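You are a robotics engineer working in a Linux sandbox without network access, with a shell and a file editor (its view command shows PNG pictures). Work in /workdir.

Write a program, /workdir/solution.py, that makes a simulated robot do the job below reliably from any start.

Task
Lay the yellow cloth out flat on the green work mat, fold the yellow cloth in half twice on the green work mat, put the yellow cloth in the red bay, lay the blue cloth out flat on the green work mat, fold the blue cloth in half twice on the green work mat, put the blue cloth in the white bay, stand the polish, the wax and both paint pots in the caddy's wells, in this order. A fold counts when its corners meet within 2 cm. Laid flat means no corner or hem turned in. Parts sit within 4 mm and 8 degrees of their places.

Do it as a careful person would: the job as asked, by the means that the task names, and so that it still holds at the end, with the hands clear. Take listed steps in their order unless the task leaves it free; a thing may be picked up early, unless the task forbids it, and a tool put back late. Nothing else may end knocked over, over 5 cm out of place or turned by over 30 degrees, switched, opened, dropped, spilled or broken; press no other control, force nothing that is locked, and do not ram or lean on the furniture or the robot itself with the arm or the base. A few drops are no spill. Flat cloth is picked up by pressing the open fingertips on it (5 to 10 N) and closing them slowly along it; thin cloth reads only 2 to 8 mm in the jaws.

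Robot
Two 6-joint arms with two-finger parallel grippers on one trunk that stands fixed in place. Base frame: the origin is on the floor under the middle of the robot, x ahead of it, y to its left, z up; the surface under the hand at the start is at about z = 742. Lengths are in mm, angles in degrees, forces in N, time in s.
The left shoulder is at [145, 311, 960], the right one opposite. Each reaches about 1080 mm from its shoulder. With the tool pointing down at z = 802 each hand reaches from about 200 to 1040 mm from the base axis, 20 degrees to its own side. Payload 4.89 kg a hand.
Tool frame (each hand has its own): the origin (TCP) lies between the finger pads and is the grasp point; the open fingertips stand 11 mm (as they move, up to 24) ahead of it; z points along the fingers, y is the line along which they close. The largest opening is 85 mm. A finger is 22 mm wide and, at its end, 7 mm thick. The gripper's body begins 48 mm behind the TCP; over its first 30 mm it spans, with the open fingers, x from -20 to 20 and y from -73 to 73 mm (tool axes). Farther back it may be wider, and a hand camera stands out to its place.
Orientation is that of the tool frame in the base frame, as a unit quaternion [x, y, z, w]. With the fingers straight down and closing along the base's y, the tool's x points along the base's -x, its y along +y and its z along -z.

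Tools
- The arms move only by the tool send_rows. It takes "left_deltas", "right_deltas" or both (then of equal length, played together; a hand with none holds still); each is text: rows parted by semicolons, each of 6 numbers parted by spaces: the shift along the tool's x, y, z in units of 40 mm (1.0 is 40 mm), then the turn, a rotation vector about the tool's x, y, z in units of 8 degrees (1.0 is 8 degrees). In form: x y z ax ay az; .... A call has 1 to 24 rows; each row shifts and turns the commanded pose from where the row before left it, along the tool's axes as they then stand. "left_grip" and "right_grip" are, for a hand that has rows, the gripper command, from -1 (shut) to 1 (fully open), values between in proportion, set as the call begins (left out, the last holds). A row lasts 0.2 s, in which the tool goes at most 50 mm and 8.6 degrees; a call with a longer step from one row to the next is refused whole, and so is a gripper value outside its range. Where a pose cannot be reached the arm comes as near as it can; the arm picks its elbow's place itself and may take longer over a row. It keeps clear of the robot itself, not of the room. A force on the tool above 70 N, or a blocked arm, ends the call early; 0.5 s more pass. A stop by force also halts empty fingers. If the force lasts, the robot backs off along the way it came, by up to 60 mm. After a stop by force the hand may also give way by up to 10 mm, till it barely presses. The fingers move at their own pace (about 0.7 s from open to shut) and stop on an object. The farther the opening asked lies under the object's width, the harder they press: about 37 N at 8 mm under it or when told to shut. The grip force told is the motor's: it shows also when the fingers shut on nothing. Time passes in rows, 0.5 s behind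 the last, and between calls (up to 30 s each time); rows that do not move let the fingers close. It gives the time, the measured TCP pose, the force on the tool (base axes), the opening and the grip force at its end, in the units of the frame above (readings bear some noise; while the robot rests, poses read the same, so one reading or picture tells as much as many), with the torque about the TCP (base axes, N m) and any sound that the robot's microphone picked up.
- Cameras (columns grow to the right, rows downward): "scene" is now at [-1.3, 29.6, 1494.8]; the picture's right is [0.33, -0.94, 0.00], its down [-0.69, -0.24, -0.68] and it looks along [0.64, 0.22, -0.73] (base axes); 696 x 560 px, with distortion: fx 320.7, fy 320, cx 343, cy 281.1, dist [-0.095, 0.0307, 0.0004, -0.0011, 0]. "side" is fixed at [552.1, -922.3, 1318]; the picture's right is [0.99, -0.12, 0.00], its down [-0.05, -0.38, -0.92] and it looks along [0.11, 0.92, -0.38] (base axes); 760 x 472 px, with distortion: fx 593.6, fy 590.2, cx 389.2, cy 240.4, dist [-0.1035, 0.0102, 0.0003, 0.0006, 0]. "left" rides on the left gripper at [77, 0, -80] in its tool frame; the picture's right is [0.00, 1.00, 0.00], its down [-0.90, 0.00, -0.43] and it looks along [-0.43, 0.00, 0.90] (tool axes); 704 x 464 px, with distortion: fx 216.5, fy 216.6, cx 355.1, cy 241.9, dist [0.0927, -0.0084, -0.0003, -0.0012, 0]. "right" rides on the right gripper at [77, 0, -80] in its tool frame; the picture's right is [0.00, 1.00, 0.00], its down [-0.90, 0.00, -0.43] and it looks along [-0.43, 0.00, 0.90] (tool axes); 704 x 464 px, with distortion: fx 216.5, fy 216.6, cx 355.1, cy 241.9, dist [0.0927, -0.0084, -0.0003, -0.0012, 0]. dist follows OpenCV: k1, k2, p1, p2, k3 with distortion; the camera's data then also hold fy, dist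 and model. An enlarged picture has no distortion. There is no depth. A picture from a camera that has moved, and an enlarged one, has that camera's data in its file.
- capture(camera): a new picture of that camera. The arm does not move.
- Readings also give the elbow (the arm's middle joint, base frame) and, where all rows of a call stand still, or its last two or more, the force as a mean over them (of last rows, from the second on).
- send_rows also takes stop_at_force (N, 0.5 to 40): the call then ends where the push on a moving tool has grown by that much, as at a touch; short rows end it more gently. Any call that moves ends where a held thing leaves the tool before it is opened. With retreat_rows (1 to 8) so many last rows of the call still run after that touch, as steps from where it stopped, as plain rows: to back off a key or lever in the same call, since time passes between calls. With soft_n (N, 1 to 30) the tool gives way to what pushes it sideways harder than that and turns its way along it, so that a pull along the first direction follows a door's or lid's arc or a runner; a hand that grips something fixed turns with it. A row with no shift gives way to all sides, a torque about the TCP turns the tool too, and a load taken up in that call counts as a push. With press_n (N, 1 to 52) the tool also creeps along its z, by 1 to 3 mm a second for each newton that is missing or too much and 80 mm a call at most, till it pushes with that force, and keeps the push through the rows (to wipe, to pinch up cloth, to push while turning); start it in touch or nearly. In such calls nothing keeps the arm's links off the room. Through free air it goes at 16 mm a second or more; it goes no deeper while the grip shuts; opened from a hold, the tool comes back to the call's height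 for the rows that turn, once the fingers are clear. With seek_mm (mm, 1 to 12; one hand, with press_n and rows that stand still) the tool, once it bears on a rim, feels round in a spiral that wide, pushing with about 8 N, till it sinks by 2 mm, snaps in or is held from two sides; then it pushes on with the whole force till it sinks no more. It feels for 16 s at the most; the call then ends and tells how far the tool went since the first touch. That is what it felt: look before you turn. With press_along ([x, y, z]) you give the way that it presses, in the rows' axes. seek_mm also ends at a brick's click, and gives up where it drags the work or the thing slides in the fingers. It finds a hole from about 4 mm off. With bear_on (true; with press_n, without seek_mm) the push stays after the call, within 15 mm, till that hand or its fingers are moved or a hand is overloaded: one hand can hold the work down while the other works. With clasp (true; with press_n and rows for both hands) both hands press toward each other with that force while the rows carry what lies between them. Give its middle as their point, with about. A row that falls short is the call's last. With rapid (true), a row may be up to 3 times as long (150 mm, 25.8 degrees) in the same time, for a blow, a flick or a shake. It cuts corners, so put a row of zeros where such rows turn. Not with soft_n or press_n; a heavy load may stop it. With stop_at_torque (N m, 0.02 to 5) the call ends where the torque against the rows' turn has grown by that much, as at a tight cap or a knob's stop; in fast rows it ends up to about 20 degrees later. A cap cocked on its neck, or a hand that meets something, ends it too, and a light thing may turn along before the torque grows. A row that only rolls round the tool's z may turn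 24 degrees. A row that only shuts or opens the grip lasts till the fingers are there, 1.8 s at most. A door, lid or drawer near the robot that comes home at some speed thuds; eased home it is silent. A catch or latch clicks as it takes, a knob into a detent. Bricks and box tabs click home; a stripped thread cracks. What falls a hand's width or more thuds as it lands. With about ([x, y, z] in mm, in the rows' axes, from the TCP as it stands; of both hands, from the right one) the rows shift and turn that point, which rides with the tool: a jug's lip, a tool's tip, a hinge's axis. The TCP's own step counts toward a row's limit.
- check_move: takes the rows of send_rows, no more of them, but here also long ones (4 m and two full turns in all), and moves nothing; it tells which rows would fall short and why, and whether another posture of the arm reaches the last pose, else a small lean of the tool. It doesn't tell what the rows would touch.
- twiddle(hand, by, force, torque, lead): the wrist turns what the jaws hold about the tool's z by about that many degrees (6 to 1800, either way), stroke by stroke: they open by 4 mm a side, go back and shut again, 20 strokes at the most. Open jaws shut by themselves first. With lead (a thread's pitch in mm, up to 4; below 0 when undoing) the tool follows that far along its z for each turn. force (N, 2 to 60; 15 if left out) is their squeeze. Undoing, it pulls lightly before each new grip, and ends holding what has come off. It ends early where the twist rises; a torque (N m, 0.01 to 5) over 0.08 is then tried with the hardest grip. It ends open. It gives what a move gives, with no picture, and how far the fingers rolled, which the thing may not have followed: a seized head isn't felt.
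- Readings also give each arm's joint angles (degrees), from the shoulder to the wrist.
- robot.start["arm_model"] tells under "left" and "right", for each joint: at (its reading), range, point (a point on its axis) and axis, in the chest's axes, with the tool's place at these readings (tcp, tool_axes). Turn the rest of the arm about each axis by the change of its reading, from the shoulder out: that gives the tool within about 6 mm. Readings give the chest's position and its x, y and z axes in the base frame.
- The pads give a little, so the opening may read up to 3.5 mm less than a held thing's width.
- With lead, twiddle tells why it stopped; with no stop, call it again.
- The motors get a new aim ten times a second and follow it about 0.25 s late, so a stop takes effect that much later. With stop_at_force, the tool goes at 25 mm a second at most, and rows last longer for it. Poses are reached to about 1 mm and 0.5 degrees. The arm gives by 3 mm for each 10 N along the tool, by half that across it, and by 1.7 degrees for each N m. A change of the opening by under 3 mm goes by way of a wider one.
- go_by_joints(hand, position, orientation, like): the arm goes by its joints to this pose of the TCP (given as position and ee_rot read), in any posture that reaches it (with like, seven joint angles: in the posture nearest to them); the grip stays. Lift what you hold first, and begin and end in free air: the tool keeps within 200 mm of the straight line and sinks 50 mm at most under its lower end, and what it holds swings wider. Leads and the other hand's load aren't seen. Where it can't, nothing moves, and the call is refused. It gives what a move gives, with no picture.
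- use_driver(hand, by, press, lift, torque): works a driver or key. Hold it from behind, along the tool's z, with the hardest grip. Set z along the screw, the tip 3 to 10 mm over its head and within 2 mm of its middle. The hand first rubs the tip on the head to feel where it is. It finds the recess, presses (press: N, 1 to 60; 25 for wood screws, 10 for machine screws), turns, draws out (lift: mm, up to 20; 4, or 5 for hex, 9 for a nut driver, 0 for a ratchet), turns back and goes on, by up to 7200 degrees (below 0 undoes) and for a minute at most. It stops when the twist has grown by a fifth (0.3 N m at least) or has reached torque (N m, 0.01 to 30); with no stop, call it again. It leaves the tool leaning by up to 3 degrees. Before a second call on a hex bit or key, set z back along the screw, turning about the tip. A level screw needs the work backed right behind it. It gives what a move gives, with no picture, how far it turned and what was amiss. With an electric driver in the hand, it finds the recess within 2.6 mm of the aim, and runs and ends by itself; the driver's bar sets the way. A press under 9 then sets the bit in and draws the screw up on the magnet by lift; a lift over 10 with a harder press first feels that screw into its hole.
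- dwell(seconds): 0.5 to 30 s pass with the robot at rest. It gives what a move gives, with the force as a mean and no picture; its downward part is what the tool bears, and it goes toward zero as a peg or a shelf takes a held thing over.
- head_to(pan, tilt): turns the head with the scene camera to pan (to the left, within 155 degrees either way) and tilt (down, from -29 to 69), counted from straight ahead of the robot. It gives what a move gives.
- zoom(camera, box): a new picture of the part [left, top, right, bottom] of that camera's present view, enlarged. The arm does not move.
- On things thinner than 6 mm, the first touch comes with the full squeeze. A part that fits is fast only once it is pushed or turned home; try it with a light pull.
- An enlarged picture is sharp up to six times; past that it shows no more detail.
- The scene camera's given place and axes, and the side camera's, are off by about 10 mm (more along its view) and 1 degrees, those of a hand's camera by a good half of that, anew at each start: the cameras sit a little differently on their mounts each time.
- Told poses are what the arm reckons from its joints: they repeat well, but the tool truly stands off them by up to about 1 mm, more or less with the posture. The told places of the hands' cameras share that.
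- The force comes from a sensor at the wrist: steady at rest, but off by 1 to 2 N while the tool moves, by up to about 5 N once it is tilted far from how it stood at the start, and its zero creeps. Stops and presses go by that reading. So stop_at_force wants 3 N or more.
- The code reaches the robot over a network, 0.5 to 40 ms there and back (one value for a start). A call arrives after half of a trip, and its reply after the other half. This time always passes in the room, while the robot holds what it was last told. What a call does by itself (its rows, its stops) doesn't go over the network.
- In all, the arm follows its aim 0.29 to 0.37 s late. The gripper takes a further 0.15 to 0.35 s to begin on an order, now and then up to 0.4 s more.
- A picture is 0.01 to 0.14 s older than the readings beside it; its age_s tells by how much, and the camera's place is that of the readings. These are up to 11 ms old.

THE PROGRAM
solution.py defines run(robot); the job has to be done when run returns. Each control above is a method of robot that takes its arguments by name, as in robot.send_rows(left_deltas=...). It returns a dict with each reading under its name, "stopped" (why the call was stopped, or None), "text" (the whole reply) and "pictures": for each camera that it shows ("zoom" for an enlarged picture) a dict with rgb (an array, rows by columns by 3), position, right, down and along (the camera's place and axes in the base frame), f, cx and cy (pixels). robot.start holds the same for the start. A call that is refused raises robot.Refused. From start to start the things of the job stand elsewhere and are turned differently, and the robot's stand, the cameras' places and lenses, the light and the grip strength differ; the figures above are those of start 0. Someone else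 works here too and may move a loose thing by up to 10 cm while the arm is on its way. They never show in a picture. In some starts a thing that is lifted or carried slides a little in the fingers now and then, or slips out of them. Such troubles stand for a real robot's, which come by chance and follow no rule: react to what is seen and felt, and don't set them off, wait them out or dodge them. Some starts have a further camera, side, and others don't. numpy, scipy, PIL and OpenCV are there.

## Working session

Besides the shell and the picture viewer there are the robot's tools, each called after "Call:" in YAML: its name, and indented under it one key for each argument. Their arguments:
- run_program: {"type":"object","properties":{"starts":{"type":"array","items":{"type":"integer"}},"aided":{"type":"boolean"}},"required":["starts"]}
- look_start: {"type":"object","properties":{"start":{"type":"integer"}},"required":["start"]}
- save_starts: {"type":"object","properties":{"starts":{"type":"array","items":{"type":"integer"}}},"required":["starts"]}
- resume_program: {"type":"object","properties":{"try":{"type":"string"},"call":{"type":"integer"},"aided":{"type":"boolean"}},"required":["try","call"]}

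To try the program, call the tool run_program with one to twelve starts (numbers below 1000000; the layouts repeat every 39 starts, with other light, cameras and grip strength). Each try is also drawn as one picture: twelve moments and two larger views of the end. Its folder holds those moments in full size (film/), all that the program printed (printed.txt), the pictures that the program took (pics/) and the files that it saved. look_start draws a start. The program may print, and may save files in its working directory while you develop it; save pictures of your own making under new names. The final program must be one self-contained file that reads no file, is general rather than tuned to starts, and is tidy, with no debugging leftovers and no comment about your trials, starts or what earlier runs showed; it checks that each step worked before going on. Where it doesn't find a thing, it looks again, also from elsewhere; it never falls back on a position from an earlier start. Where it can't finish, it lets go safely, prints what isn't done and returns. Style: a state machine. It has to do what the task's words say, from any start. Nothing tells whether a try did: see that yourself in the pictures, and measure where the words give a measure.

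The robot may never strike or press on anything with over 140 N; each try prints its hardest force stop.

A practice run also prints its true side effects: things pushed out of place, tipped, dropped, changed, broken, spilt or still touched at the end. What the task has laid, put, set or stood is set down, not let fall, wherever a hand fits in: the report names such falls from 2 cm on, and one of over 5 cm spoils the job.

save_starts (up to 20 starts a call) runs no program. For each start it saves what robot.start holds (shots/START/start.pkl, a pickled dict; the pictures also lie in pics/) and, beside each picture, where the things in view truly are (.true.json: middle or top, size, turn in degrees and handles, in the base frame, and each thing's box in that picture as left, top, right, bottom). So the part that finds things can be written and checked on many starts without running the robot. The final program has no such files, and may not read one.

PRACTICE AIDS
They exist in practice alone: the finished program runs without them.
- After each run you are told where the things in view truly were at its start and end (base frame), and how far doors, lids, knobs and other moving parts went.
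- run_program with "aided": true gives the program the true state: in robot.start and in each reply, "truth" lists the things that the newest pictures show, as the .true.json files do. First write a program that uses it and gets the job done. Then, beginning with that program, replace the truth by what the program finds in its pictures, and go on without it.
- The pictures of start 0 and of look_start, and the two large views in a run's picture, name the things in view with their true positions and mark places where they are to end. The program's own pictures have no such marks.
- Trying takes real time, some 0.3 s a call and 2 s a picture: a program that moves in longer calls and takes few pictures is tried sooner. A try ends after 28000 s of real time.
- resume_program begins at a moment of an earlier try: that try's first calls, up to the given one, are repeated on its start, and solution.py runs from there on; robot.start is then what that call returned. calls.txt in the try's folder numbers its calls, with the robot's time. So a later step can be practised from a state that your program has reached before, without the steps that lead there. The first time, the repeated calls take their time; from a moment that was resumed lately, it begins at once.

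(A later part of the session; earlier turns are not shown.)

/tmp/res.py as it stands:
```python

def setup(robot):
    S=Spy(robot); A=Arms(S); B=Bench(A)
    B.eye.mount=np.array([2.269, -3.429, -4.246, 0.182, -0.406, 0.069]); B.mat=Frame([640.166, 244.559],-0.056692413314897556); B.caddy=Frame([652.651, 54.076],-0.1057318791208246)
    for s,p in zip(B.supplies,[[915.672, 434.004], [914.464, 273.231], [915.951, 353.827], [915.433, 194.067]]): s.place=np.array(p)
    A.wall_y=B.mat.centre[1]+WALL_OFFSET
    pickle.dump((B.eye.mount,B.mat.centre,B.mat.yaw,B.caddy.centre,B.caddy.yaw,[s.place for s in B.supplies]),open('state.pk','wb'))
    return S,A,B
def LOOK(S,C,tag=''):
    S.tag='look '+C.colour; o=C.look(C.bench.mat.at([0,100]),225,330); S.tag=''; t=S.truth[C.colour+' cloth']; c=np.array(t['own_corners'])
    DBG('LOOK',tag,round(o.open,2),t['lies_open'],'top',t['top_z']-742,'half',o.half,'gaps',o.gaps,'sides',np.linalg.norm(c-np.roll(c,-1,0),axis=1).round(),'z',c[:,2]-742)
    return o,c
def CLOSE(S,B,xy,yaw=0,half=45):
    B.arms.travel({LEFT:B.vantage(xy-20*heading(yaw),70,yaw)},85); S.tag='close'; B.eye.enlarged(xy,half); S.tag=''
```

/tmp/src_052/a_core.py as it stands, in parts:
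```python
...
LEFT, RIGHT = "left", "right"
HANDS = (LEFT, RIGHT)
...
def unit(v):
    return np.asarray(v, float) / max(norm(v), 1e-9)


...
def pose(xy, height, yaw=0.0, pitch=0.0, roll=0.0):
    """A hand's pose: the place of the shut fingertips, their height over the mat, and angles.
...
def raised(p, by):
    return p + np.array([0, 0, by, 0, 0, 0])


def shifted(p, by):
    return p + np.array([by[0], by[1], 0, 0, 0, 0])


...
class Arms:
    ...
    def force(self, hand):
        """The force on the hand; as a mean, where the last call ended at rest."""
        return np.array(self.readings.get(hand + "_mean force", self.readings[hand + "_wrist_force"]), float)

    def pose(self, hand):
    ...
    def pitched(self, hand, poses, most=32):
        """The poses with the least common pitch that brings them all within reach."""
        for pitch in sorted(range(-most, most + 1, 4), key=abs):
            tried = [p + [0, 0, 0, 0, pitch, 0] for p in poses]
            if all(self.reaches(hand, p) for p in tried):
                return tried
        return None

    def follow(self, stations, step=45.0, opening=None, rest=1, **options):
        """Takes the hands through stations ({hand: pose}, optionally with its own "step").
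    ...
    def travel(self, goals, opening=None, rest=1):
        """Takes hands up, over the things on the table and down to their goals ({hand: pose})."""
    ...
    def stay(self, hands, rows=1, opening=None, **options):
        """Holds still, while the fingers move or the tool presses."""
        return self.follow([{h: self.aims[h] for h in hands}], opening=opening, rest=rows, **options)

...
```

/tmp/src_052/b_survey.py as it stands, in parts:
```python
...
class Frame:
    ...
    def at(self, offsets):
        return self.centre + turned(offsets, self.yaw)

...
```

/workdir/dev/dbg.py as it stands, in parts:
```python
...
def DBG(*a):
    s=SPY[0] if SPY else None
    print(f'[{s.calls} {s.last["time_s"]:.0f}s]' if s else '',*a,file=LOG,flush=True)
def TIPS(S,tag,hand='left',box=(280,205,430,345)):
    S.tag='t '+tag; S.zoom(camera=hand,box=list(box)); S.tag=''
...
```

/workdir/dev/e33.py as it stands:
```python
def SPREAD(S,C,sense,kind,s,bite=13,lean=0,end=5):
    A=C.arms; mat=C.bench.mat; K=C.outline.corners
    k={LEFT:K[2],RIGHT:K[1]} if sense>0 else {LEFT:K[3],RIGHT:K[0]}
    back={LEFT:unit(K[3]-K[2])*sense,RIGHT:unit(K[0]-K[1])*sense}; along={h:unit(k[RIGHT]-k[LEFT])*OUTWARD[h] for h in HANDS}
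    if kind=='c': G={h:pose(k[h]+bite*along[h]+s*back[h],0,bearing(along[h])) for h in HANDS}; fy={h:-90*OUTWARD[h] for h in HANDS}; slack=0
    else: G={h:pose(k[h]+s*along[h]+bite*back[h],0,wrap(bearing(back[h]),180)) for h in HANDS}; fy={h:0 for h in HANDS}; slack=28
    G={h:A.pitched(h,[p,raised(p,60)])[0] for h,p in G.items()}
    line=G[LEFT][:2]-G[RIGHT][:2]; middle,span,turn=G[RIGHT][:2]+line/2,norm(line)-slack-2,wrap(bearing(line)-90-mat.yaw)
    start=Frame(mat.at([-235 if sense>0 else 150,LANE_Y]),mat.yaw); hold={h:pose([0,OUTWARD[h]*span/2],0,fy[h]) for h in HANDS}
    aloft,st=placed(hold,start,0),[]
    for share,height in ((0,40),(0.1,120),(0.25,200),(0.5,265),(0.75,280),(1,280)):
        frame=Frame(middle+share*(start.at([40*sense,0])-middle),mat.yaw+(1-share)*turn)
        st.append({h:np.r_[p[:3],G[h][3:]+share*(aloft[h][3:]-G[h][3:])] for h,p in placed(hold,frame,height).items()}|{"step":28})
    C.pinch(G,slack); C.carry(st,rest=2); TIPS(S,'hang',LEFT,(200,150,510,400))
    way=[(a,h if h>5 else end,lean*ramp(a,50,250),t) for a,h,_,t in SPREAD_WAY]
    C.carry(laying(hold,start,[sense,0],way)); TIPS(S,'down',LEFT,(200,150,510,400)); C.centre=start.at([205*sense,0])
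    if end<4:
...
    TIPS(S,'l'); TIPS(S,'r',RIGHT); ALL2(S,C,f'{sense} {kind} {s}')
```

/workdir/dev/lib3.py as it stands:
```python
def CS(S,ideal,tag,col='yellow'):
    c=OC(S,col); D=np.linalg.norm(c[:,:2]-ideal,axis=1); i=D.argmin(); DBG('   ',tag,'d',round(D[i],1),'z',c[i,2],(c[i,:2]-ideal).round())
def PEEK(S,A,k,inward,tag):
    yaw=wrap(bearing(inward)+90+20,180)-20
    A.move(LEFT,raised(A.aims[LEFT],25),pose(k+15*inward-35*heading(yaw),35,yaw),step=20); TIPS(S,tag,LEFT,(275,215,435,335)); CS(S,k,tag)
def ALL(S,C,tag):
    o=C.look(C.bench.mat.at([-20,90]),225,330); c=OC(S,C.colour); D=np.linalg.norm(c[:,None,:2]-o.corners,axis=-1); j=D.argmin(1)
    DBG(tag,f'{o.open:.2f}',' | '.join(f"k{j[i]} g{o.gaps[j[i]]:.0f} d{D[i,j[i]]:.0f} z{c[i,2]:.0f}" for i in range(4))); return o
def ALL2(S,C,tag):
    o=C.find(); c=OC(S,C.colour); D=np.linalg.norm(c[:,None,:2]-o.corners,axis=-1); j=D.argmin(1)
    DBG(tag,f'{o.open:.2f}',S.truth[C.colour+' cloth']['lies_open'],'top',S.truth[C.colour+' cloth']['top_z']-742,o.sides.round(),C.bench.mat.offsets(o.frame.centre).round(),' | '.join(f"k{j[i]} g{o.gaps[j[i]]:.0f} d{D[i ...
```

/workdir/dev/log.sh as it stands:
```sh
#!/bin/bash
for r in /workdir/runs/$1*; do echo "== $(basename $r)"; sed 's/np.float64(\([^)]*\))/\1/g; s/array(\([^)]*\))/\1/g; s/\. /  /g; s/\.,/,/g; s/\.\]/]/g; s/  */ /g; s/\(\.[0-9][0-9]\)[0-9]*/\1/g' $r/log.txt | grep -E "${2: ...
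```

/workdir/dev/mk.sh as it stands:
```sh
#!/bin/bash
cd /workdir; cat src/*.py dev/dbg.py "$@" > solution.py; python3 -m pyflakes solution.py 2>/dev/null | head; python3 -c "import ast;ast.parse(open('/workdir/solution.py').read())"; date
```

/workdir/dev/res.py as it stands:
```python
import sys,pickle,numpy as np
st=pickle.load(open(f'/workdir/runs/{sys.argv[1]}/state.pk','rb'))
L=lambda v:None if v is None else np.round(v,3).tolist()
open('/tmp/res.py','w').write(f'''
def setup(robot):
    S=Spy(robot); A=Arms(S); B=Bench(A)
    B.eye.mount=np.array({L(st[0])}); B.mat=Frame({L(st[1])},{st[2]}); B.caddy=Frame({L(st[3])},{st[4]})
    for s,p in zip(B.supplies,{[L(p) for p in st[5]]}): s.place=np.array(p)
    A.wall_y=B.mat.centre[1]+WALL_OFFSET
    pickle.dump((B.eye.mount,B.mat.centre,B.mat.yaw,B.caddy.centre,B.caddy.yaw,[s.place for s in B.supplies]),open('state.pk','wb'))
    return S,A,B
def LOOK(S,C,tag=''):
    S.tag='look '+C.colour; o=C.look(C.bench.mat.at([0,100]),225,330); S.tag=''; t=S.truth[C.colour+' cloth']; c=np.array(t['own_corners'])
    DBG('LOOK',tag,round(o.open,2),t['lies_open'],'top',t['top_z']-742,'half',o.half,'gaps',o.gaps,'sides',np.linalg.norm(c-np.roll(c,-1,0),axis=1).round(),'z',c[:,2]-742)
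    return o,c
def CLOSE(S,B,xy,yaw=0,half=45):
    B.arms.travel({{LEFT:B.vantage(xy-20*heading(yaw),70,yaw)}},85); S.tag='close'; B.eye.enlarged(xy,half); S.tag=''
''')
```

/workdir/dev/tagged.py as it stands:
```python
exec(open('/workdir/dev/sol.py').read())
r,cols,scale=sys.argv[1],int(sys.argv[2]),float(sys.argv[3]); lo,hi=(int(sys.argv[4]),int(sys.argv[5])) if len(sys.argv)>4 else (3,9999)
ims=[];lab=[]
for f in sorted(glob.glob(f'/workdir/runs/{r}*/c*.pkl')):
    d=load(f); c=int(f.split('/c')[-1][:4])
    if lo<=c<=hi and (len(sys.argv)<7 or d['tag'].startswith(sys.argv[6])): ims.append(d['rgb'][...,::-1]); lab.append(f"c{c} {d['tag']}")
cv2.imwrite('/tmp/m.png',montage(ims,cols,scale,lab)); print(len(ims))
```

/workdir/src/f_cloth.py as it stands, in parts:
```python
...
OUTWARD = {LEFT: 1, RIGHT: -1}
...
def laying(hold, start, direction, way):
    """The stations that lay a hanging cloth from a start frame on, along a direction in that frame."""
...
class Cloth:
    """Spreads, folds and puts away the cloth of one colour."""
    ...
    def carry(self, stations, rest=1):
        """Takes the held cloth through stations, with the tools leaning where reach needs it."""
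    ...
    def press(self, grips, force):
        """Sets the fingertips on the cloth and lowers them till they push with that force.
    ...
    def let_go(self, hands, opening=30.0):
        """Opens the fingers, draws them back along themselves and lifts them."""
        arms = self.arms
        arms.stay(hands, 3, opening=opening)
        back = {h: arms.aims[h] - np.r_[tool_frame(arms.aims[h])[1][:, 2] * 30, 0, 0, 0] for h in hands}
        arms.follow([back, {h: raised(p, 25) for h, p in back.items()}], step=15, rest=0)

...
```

```bash
cd /workdir; dev/log.sh 058; python3 dev/tagged.py 058 4 0.65 4 999
```

```text
== 058_start3
[3 198s] start 1.03 0.97 top 12.0 [251 248 252 255] [-29 79] k2 g1 d4 z12 | k1 g0 d3 z1 | k0 g5 d7 z10 | k3 g6 d6 z1
[15 219s] shut ('l', 542, 0, 1.0, 8.01, 2.8) ('r', 786, 4, 1.5, 7.27, 2.3)
[26 238s] 1 c 22 0.98 0.92 top 20.0 [234 254 240 257] [-26 77] k2 g3 d4 z1 | k1 g3 d10 z1 | k0 g6 d7 z10 | k3 g5 d4 z1
[37 258s] shut ('l', 328, 0, 1.2, 5.89, 1.6) ('r', 673, 0, 1.2, 7.46, 2.8)
[38 262s] TEXT ['stopped in row 13 (left hand): the held thing left the tool; the commanded pose is now the measured one']
9
```

View /tmp/m.png

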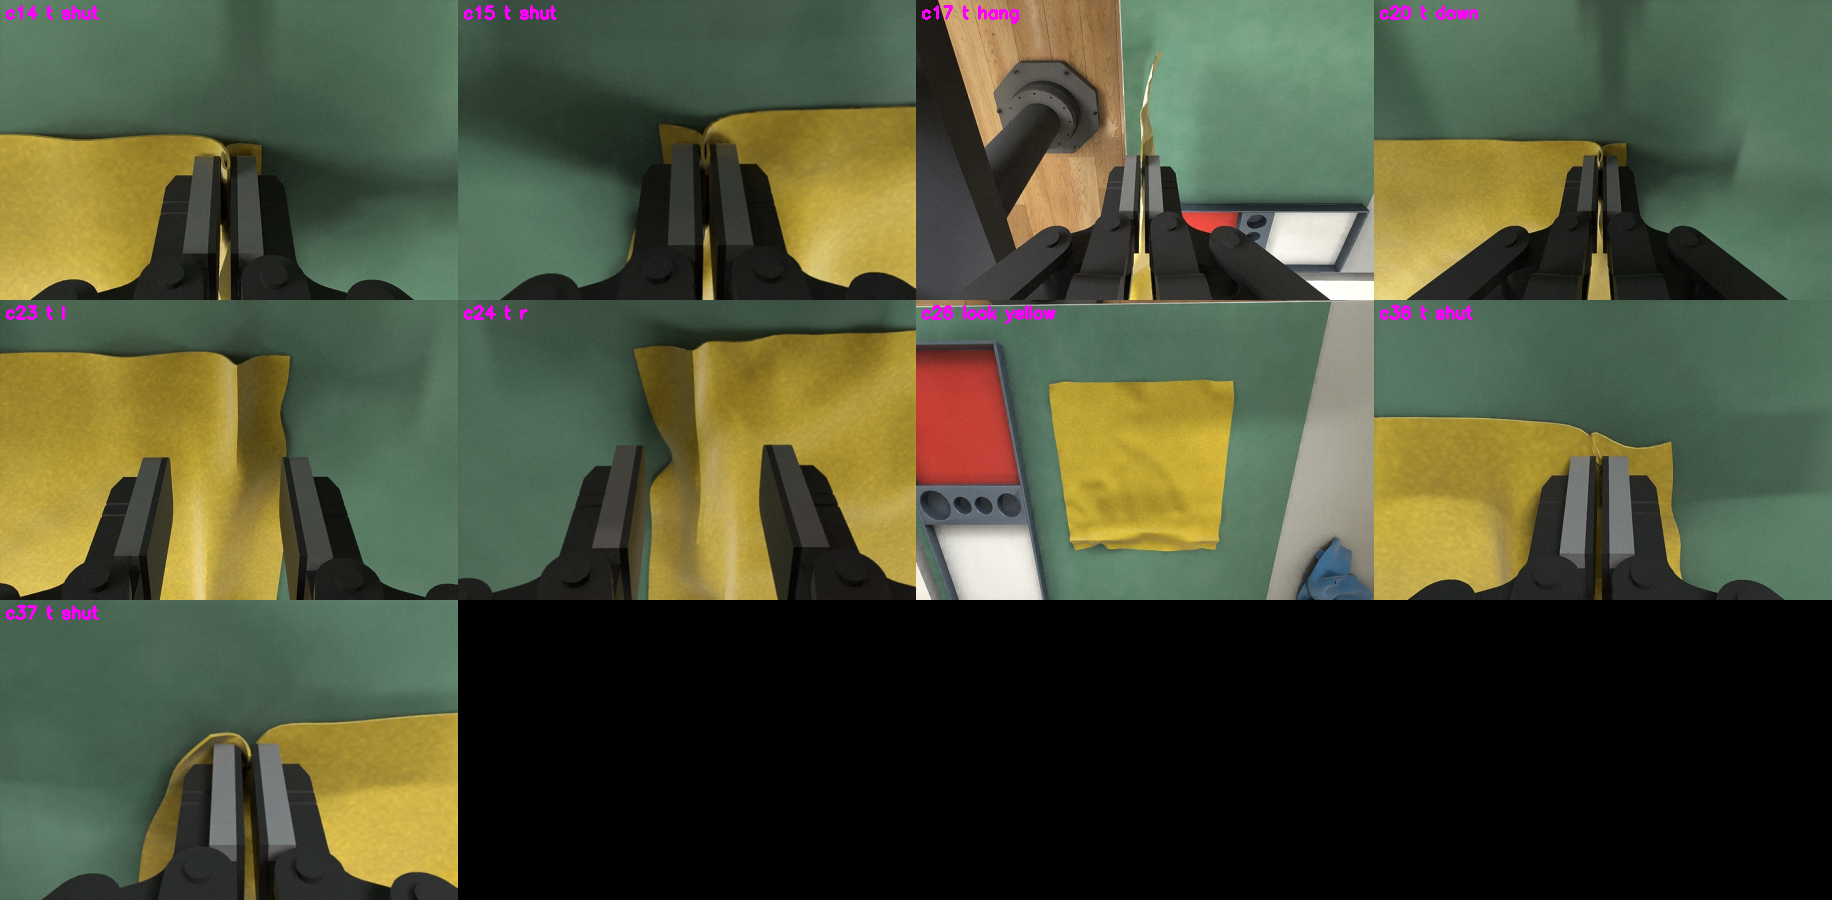

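```bash
cd /workdir && python3 - <<'EOF'
s=open('dev/e33.py').read()
s=s.replace("C.centre=start.at([205*sense,0]); C.let_go(HANDS)","""C.centre=start.at([205*sense,0])
    if end<4:
        A.follow([{h:np.r_[A.aims[h][:2],0.5+11*np.sin(np.radians(abs(A.aims[h][4]))),A.aims[h][3:]] for h in HANDS}],step=1,stop_at_force=4); DBG('   down',[A.force(h)[2] for h in HANDS],[A.aims[h][2:] for h in HANDS])
        A.stay(HANDS,1,opening=32); A.follow([{h:shifted(A.aims[h],[22*sense,0]) for h in HANDS}],step=5); TIPS(S,'ironed'); A.follow([{h:raised(A.aims[h],55) for h in HANDS}],step=12)
    else: C.let_go(HANDS)""")
open('dev/e33.py','w').write(s)
EOF
cat > /tmp/e.py <<'EOF'
def run(robot):
    S,A,B=setup(robot); C=Cloth(B,'yellow'); C.centre=B.mat.at([-20,90]); ALL2(S,C,'start')
    SPREAD(S,C,-1,'c',21,end=3); SPREAD(S,C,1,'c',19,lean=-15,end=18)
EOF
dev/mk.sh /tmp/res.py dev/lib3.py dev/e33.py /tmp/e.py
```

```text
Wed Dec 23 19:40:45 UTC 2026
```

Call:
resume_program:
  try: "037_start3"
  call: 113
  aided: true

```text
start 3: the program ran to its end; ended at 282 s after 52 calls; force stops 0; side effects: none; picture: runs/059_start3/film.png
truly, at the start (base frame, mm): yellow cloth middle [577.0, 703.0, 756.0], its own corners [[480.0, 740.0, 741.0], [544.0, 689.0, 741.0], [641.0, 622.0, 741.0], [671.0, 777.0, 742.0]], 30% lying open; green work mat top [640.0, 245.0, 742.0], turned -90.0 degrees; red bay top [539.0, 53.0, 746.0], turned -90.0 degrees; blue cloth middle [812.0, 651.0, 760.0], its own corners [[738.0, 684.0, 742.0], [803.0, 614.0, 740.0], [829.0, 606.0, 799.0], [817.0, 724.0, 741.0]], 25% lying open; white bay top [767.0, 53.0, 746.0], turned -90.0 degrees; polish bottle middle [688.0, 466.0, 786.0], turned -144.0 degrees; wax tin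 middle [761.0, 314.0, 760.0], turned 63.0 degrees; paint pot middle [783.0, 449.0, 762.0], turned 24.0 degrees; paint pot middle [746.0, 232.0, 762.0], turned 134.0 degrees; polishing caddy middle [653.0, 53.0, 752.0], turned -90.0 degrees; instruction sheet middle [535.0, -200.0, 750.0], its own corners [[423.0, -138.0, 750.0], [438.0, -285.0, 750.0], [647.0, -263.0, 750.0], [632.0, -116.0, 750.0]], 100% lying open
truly, at the end (base frame, mm): yellow cloth middle [617.0, 320.0, 744.0], its own corners [[734.0, 449.0, 745.0], [736.0, 204.0, 743.0], [495.0, 191.0, 749.0], [494.0, 444.0, 743.0]], 94% lying open; green work mat top [640.0, 245.0, 742.0], turned -90.0 degrees; red bay top [539.0, 53.0, 746.0], turned -90.0 degrees; blue cloth middle [812.0, 651.0, 760.0], its own corners [[738.0, 684.0, 742.0], [803.0, 614.0, 740.0], [829.0, 606.0, 799.0], [817.0, 724.0, 741.0]], 25% lying open; white bay top [767.0, 53.0, 746.0], turned -90.0 degrees; polish bottle middle [915.0, 434.0, 784.0], turned -144.0 degrees; wax tin middle [914.0, 274.0, 758.0], turned 62.0 degrees; paint pot middle [916.0, 354.0, 760.0], turned 24.0 degrees; paint pot middle [916.0, 194.0, 760.0], turned 134.0 degrees; instruction sheet middle [535.0, -200.0, 750.0], its own corners [[423.0, -138.0, 750.0], [438.0, -285.0, 750.0], [647.0, -263.0, 750.0], [632.0, -116.0, 750.0]], 100% lying open; polishing caddy middle [653.0, 53.0, 752.0], turned -90.0 degrees; parts scale tare button middle [729.0, -355.0, 769.0], slid to -0.0 (shut 0.0, open 2.0)
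truly, parts that move: parts scale tare button slides from 0 (shut) to 2 (open) mm: -0 at the start, -0 to -0 on the way, -0 at the end
```

```bash
cd /workdir; dev/log.sh 059; python3 dev/tagged.py 059 5 0.55 4 999
```

```text
== 059_start3
[3 198s] start 1.03 0.97 top 12.0 [251 248 252 255] [-29 79] k2 g1 d4 z12 | k1 g0 d3 z1 | k0 g5 d7 z10 | k3 g6 d6 z1
[15 219s] shut ('l', 328, 0, 1.3, 7.87, 2.3) ('r', 659, 0, 1.2, 8.03, 4.4)
[21 232s] down [1.1, 3.1] [[ 3 , -90 , 0.2, -0.2], [ 4 , 90 , -0 , -0.2]]
[29 241s] -1 c 21 0.94 0.89 top 21.0 [228 251 225 248] [-51 88] k2 g1 d5 z11 | k1 g0 d3 z1 | k0 g0 d8 z1 | k3 g0 d20 z1
[41 262s] shut ('l', 505, 0, 1.5, 6.75, 3.9) ('r', 797, 0, 0.9, 7.76, 3.7)
[52 282s] 1 c 19 0.99 0.94 top 15.0 [245 249 240 256] [-25 75] k2 g0 d4 z3 | k1 g11 d9 z1 | k0 g1 d1 z7 | k3 g5 d3 z1
15
```

View /tmp/m.png

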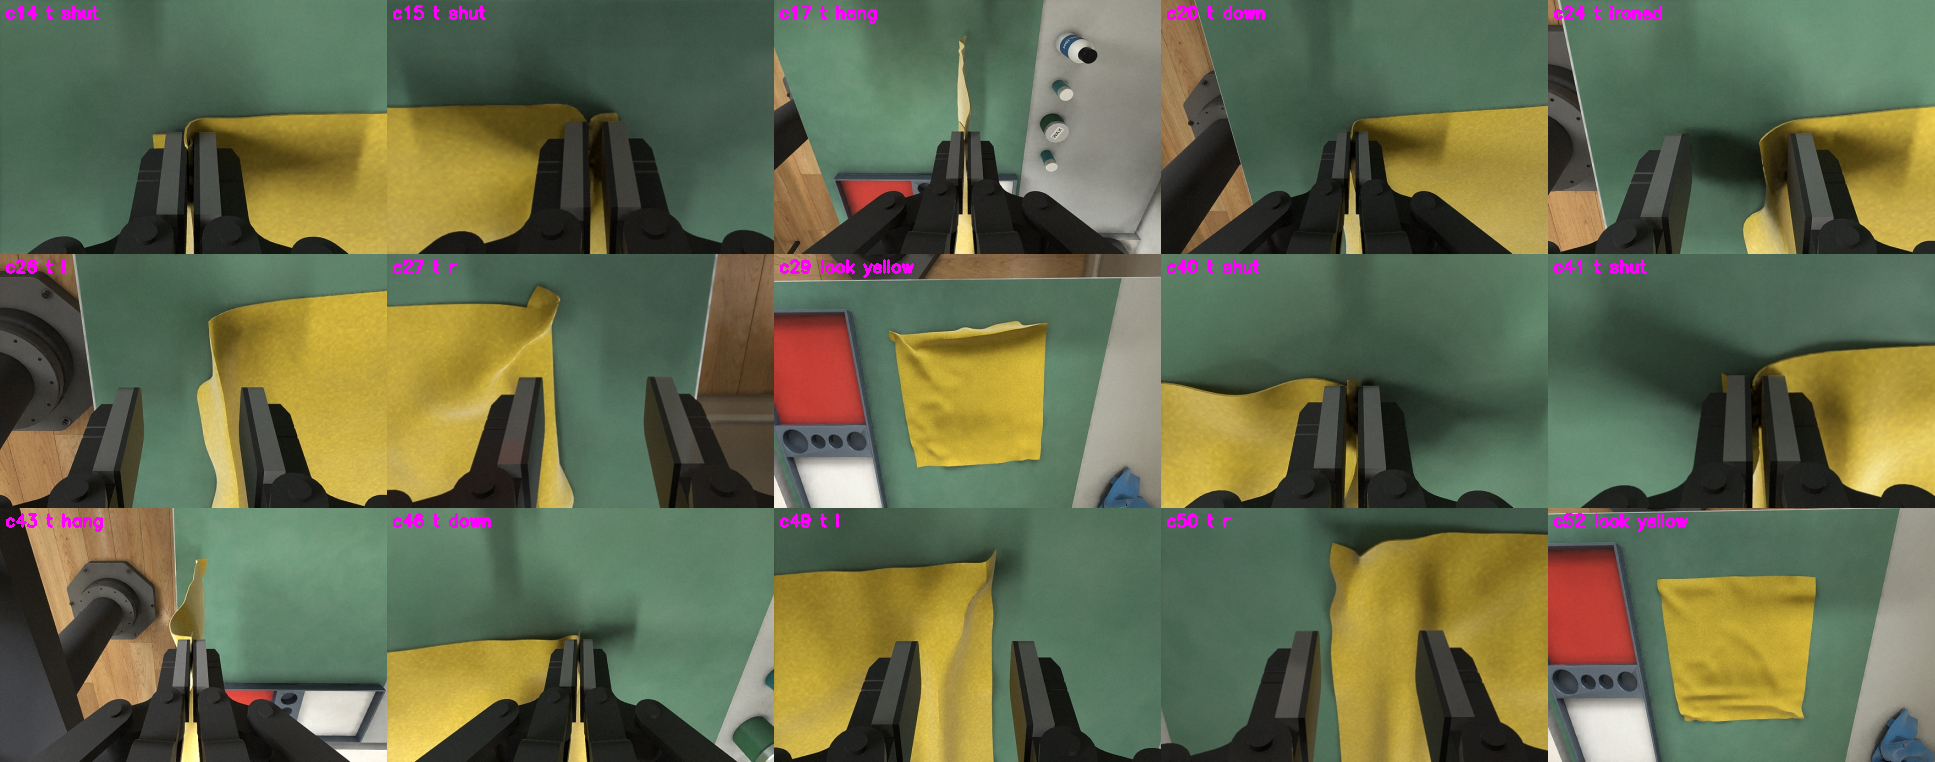

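```bash
cd /workdir && python3 - <<'EOF'
s=open('dev/e33.py').read()
s=s.replace("    C.carry(laying(hold","""    if end<4: way=way[:-2]+[(265,40,lean,22),(305,28,lean,15),(287,3,0,6),(300,2,0,6)]
    C.carry(laying(hold""")
open('dev/e33.py','w').write(s)
EOF
cat > /tmp/e.py <<'EOF'
def run(robot):
    S,A,B=setup(robot); C=Cloth(B,'yellow'); C.centre=B.mat.at([-20,90]); ALL2(S,C,'start')
    SPREAD(S,C,-1,'c',28,lean=-15,end=3); SPREAD(S,C,1,'c',28,lean=-20,end=22)
EOF
dev/mk.sh /tmp/res.py dev/lib3.py dev/e33.py /tmp/e.py
```

```text
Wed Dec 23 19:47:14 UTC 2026
```

Call:
resume_program:
  try: "037_start3"
  call: 113
  aided: true

```text
start 3: the program ran to its end; ended at 275 s after 50 calls; force stops 0; side effects: none; picture: runs/060_start3/film.png
truly, at the start (base frame, mm): yellow cloth middle [577.0, 703.0, 756.0], its own corners [[480.0, 740.0, 741.0], [544.0, 689.0, 741.0], [641.0, 622.0, 741.0], [671.0, 777.0, 742.0]], 30% lying open; green work mat top [640.0, 245.0, 742.0], turned -90.0 degrees; red bay top [539.0, 53.0, 746.0], turned -90.0 degrees; blue cloth middle [812.0, 651.0, 760.0], its own corners [[738.0, 684.0, 742.0], [803.0, 614.0, 740.0], [829.0, 606.0, 799.0], [817.0, 724.0, 741.0]], 25% lying open; white bay top [767.0, 53.0, 746.0], turned -90.0 degrees; polish bottle middle [688.0, 466.0, 786.0], turned -144.0 degrees; wax tin middle [761.0, 314.0, 760.0], turned 63.0 degrees; paint pot middle [783.0, 449.0, 762.0], turned 24.0 degrees; paint pot middle [746.0, 232.0, 762.0], turned 134.0 degrees; polishing caddy middle [653.0, 53.0, 752.0], turned -90.0 degrees; instruction sheet middle [535.0, -200.0, 750.0], its own corners [[423.0, -138.0, 750.0], [438.0, -285.0, 750.0], [647.0, -263.0, 750.0], [632.0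, -116.0, 750.0]], 100% lying open
truly, at the end (base frame, mm): yellow cloth middle [620.0, 322.0, 745.0], its own corners [[723.0, 449.0, 743.0], [736.0, 204.0, 743.0], [497.0, 193.0, 745.0], [498.0, 445.0, 743.0]], 89% lying open; green work mat top [640.0, 245.0, 742.0], turned -90.0 degrees; red bay top [539.0, 53.0, 746.0], turned -90.0 degrees; blue cloth middle [812.0, 651.0, 760.0], its own corners [[738.0, 684.0, 742.0], [803.0, 614.0, 740.0], [829.0, 606.0, 799.0], [817.0, 724.0, 741.0]], 25% lying open; white bay top [767.0, 53.0, 746.0], turned -90.0 degrees; polish bottle middle [915.0, 434.0, 784.0], turned -144.0 degrees; wax tin middle [914.0, 274.0, 758.0], turned 62.0 degrees; paint pot middle [916.0, 354.0, 760.0], turned 24.0 degrees; paint pot middle [916.0, 194.0, 760.0], turned 134.0 degrees; instruction sheet middle [535.0, -200.0, 750.0], its own corners [[423.0, -138.0, 750.0], [438.0, -285.0, 750.0], [647.0, -263.0, 750.0], [632.0, -116.0, 750.0]], 100% lying open; polishing caddy middle [653.0, 53.0, 752.0], turned -90.0 degrees; parts scale tare button middle [729.0, -355.0, 769.0], slid to -0.0 (shut 0.0, open 2.0)
truly, parts that move: parts scale tare button slides from 0 (shut) to 2 (open) mm: -0 at the start, -0 to -0 on the way, -0 at the end
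```

```bash
cd /workdir; dev/log.sh 060; python3 dev/tagged.py 060 5 0.55 4 999
```

```text
== 060_start3
[3 198s] start 1.03 0.97 top 12.0 [251 248 252 255] [-29 79] k2 g1 d4 z12 | k1 g0 d3 z1 | k0 g5 d7 z10 | k3 g6 d6 z1
[15 219s] shut ('l', 335, 0, 1.1, 9.33, 2.1) ('r', 663, 0, 1.1, 7.63, 2.8)
[21 234s] down [1.3, 2.8] [[ 2.4, -90.2, 0.2, -0.3], [ 2.1, 89.9, 0.3, 0.2]]
[29 243s] -1 c 28 0.90 0.88 top 23.0 [240 251 223 254] [-71 80] k2 g1 d5 z11 | k1 g0 d3 z1 | k0 g8 d7 z2 | k3 g8 d7 z1
[39 256s] shut ('l', 485, 0, 1.4, 6.15, 2.1) ('r', 762, 0, 0.9, 6.0, 2.1)
[50 275s] 1 c 28 0.93 0.89 top 24.0 [229 256 218 262] [-28 76] k2 g0 d9 z1 | k1 g2 d10 z1 | k0 g5 d6 z3 | k3 g7 d5 z1
15
```

View /tmp/m.png

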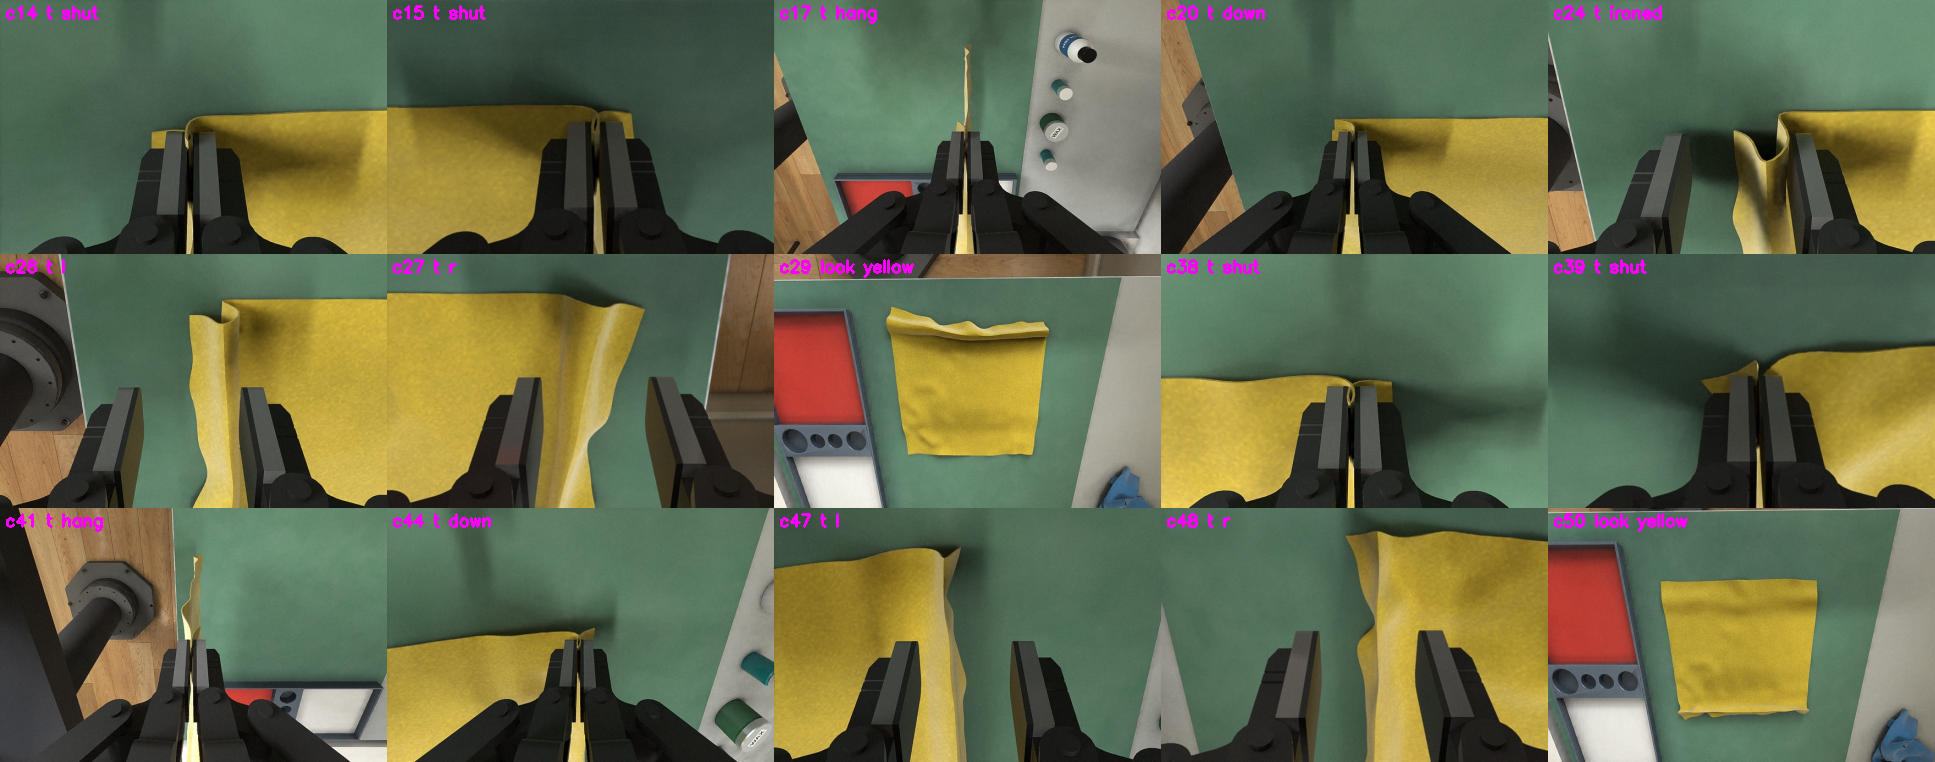

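```bash
cd /workdir && cat >> dev/e33.py <<'EOF'
def DRAG(S,C,sense,far=60,force=2.5):
    A=C.arms; K=C.outline.corners; ctr=K.mean(0)
    k={LEFT:K[2],RIGHT:K[1]} if sense>0 else {LEFT:K[3],RIGHT:K[0]}
    G={h:pose(k[h]+22*unit(ctr-k[h]),0,-90*OUTWARD[h]) for h in HANDS}; G={h:A.pitched(h,[p,raised(shifted(p,[sense*far,0]),40)])[0] for h,p in G.items()}
    A.travel({h:raised(p,40) for h,p in G.items()},0,rest=0); C.press(G,force); DBG('  drag',[(A.force(h)[2],A.pose(h)[2].round(1)) for h in HANDS])
    A.follow([{h:shifted(A.aims[h],[sense*far,0]) for h in HANDS}],step=8); DBG('  drag',[(A.force(h)[2],A.pose(h)[2].round(1)) for h in HANDS])
    A.follow([{h:raised(A.aims[h],30) for h in HANDS}],step=15,rest=0); C.centre=ctr+[sense*far,0]; ALL2(S,C,'drag')
EOF
cat > /tmp/e.py <<'EOF'
def run(robot):
    S,A,B=setup(robot); C=Cloth(B,'yellow'); C.centre=B.mat.at([-20,90]); ALL2(S,C,'start')
    SPREAD(S,C,1,'c',24,lean=-15,end=18); DRAG(S,C,-1); SPREAD(S,C,-1,'c',24,lean=-15,end=18); DRAG(S,C,1)
EOF
dev/mk.sh /tmp/res.py dev/lib3.py dev/e33.py /tmp/e.py
```

```text
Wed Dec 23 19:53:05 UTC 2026
```

Call:
resume_program:
  try: "037_start3"
  call: 113
  aided: true

```text
start 3: the program ran to its end; ended at 316 s after 68 calls; force stops 0; side effects: none; picture: runs/061_start3/film.png
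truly, at the start (base frame, mm): yellow cloth middle [577.0, 703.0, 756.0], its own corners [[480.0, 740.0, 741.0], [544.0, 689.0, 741.0], [641.0, 622.0, 741.0], [671.0, 777.0, 742.0]], 30% lying open; green work mat top [640.0, 245.0, 742.0], turned -90.0 degrees; red bay top [539.0, 53.0, 746.0], turned -90.0 degrees; blue cloth middle [812.0, 651.0, 760.0], its own corners [[738.0, 684.0, 742.0], [803.0, 614.0, 740.0], [829.0, 606.0, 799.0], [817.0, 724.0, 741.0]], 25% lying open; white bay top [767.0, 53.0, 746.0], turned -90.0 degrees; polish bottle middle [688.0, 466.0, 786.0], turned -144.0 degrees; wax tin middle [761.0, 314.0, 760.0], turned 63.0 degrees; paint pot middle [783.0, 449.0, 762.0], turned 24.0 degrees; paint pot middle [746.0, 232.0, 762.0], turned 134.0 degrees; polishing caddy middle [653.0, 53.0, 752.0], turned -90.0 degrees; instruction sheet middle [535.0, -200.0, 750.0], its own corners [[423.0, -138.0, 750.0], [438.0, -285.0, 750.0], [647.0, -263.0, 750.0], [632.0, -116.0, 750.0]], 100% lying open
truly, at the end (base frame, mm): yellow cloth middle [631.0, 324.0, 743.0], its own corners [[758.0, 452.0, 744.0], [758.0, 199.0, 743.0], [503.0, 197.0, 746.0], [505.0, 448.0, 743.0]], 100% lying open; green work mat top [640.0, 245.0, 742.0], turned -90.0 degrees; red bay top [539.0, 53.0, 746.0], turned -90.0 degrees; blue cloth middle [812.0, 651.0, 760.0], its own corners [[738.0, 684.0, 742.0], [803.0, 614.0, 740.0], [829.0, 606.0, 799.0], [817.0, 724.0, 741.0]], 25% lying open; white bay top [767.0, 53.0, 746.0], turned -90.0 degrees; polish bottle middle [915.0, 434.0, 784.0], turned -144.0 degrees; wax tin middle [914.0, 274.0, 758.0], turned 62.0 degrees; paint pot middle [916.0, 354.0, 760.0], turned 24.0 degrees; paint pot middle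 [916.0, 194.0, 760.0], turned 134.0 degrees; instruction sheet middle [535.0, -200.0, 750.0], its own corners [[423.0, -138.0, 750.0], [438.0, -285.0, 750.0], [647.0, -263.0, 750.0], [632.0, -116.0, 750.0]], 100% lying open; polishing caddy middle [653.0, 53.0, 752.0], turned -90.0 degrees; parts scale tare button middle [729.0, -355.0, 769.0], slid to -0.0 (shut 0.0, open 2.0)
truly, parts that move: parts scale tare button slides from 0 (shut) to 2 (open) mm: -0 at the start, -0 to -0 on the way, -0 at the end
```

```bash
cd /workdir; dev/log.sh 061; python3 dev/tagged.py 061 2 1 4 999 look
```

```text
== 061_start3
[3 198s] start 1.03 0.97 top 12.0 [251 248 252 255] [-29 79] k2 g1 d4 z12 | k1 g0 d3 z1 | k0 g5 d7 z10 | k3 g6 d6 z1
[16 220s] shut ('l', 540, 0, 1.0, 8.07, 2.3) ('r', 798, 0, 1.0, 7.09, 2.8)
[27 240s] 1 c 24 0.98 0.92 top 23.0 [244 256 227 257] [-25 77] k2 g0 d4 z2 | k1 g4 d5 z1 | k0 g4 d5 z10 | k3 g6 d5 z1
[33 251s] drag [(2.58, 1.1), (2.9, 0.7)]
[34 254s] drag [(3.3, 1.1), (2.3, 0.9)]
[37 258s] drag 1.04 0.98 top 8.0 [251 258 253 256] [-78 78] k2 g3 d3 z2 | k1 g3 d5 z1 | k0 g4 d4 z7 | k3 g6 d4 z1
[47 277s] shut ('l', 277, 0, 1.1, 8.3, 2.3) ('r', 632, 0, 1.0, 6.48, 2.8)
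[58 298s] -1 c 24 0.92 0.89 top 26.0 [219 257 224 258] [-51 79] k2 g3 d3 z2 | k1 g2 d4 z1 | k0 g0 d7 z1 | k3 g2 d6 z1
[64 309s] drag [(2.32, 1.2), (4.17, 2.0)]
[65 311s] drag [(3.2, 1.2), (4.1, 2.1)]
[68 316s] drag 1.04 1.0 top 8.0 [250 258 254 259] [-8 80] k2 g2 d2 z2 | k1 g3 d4 z1 | k0 g3 d3 z4 | k3 g6 d5 z1
4
```

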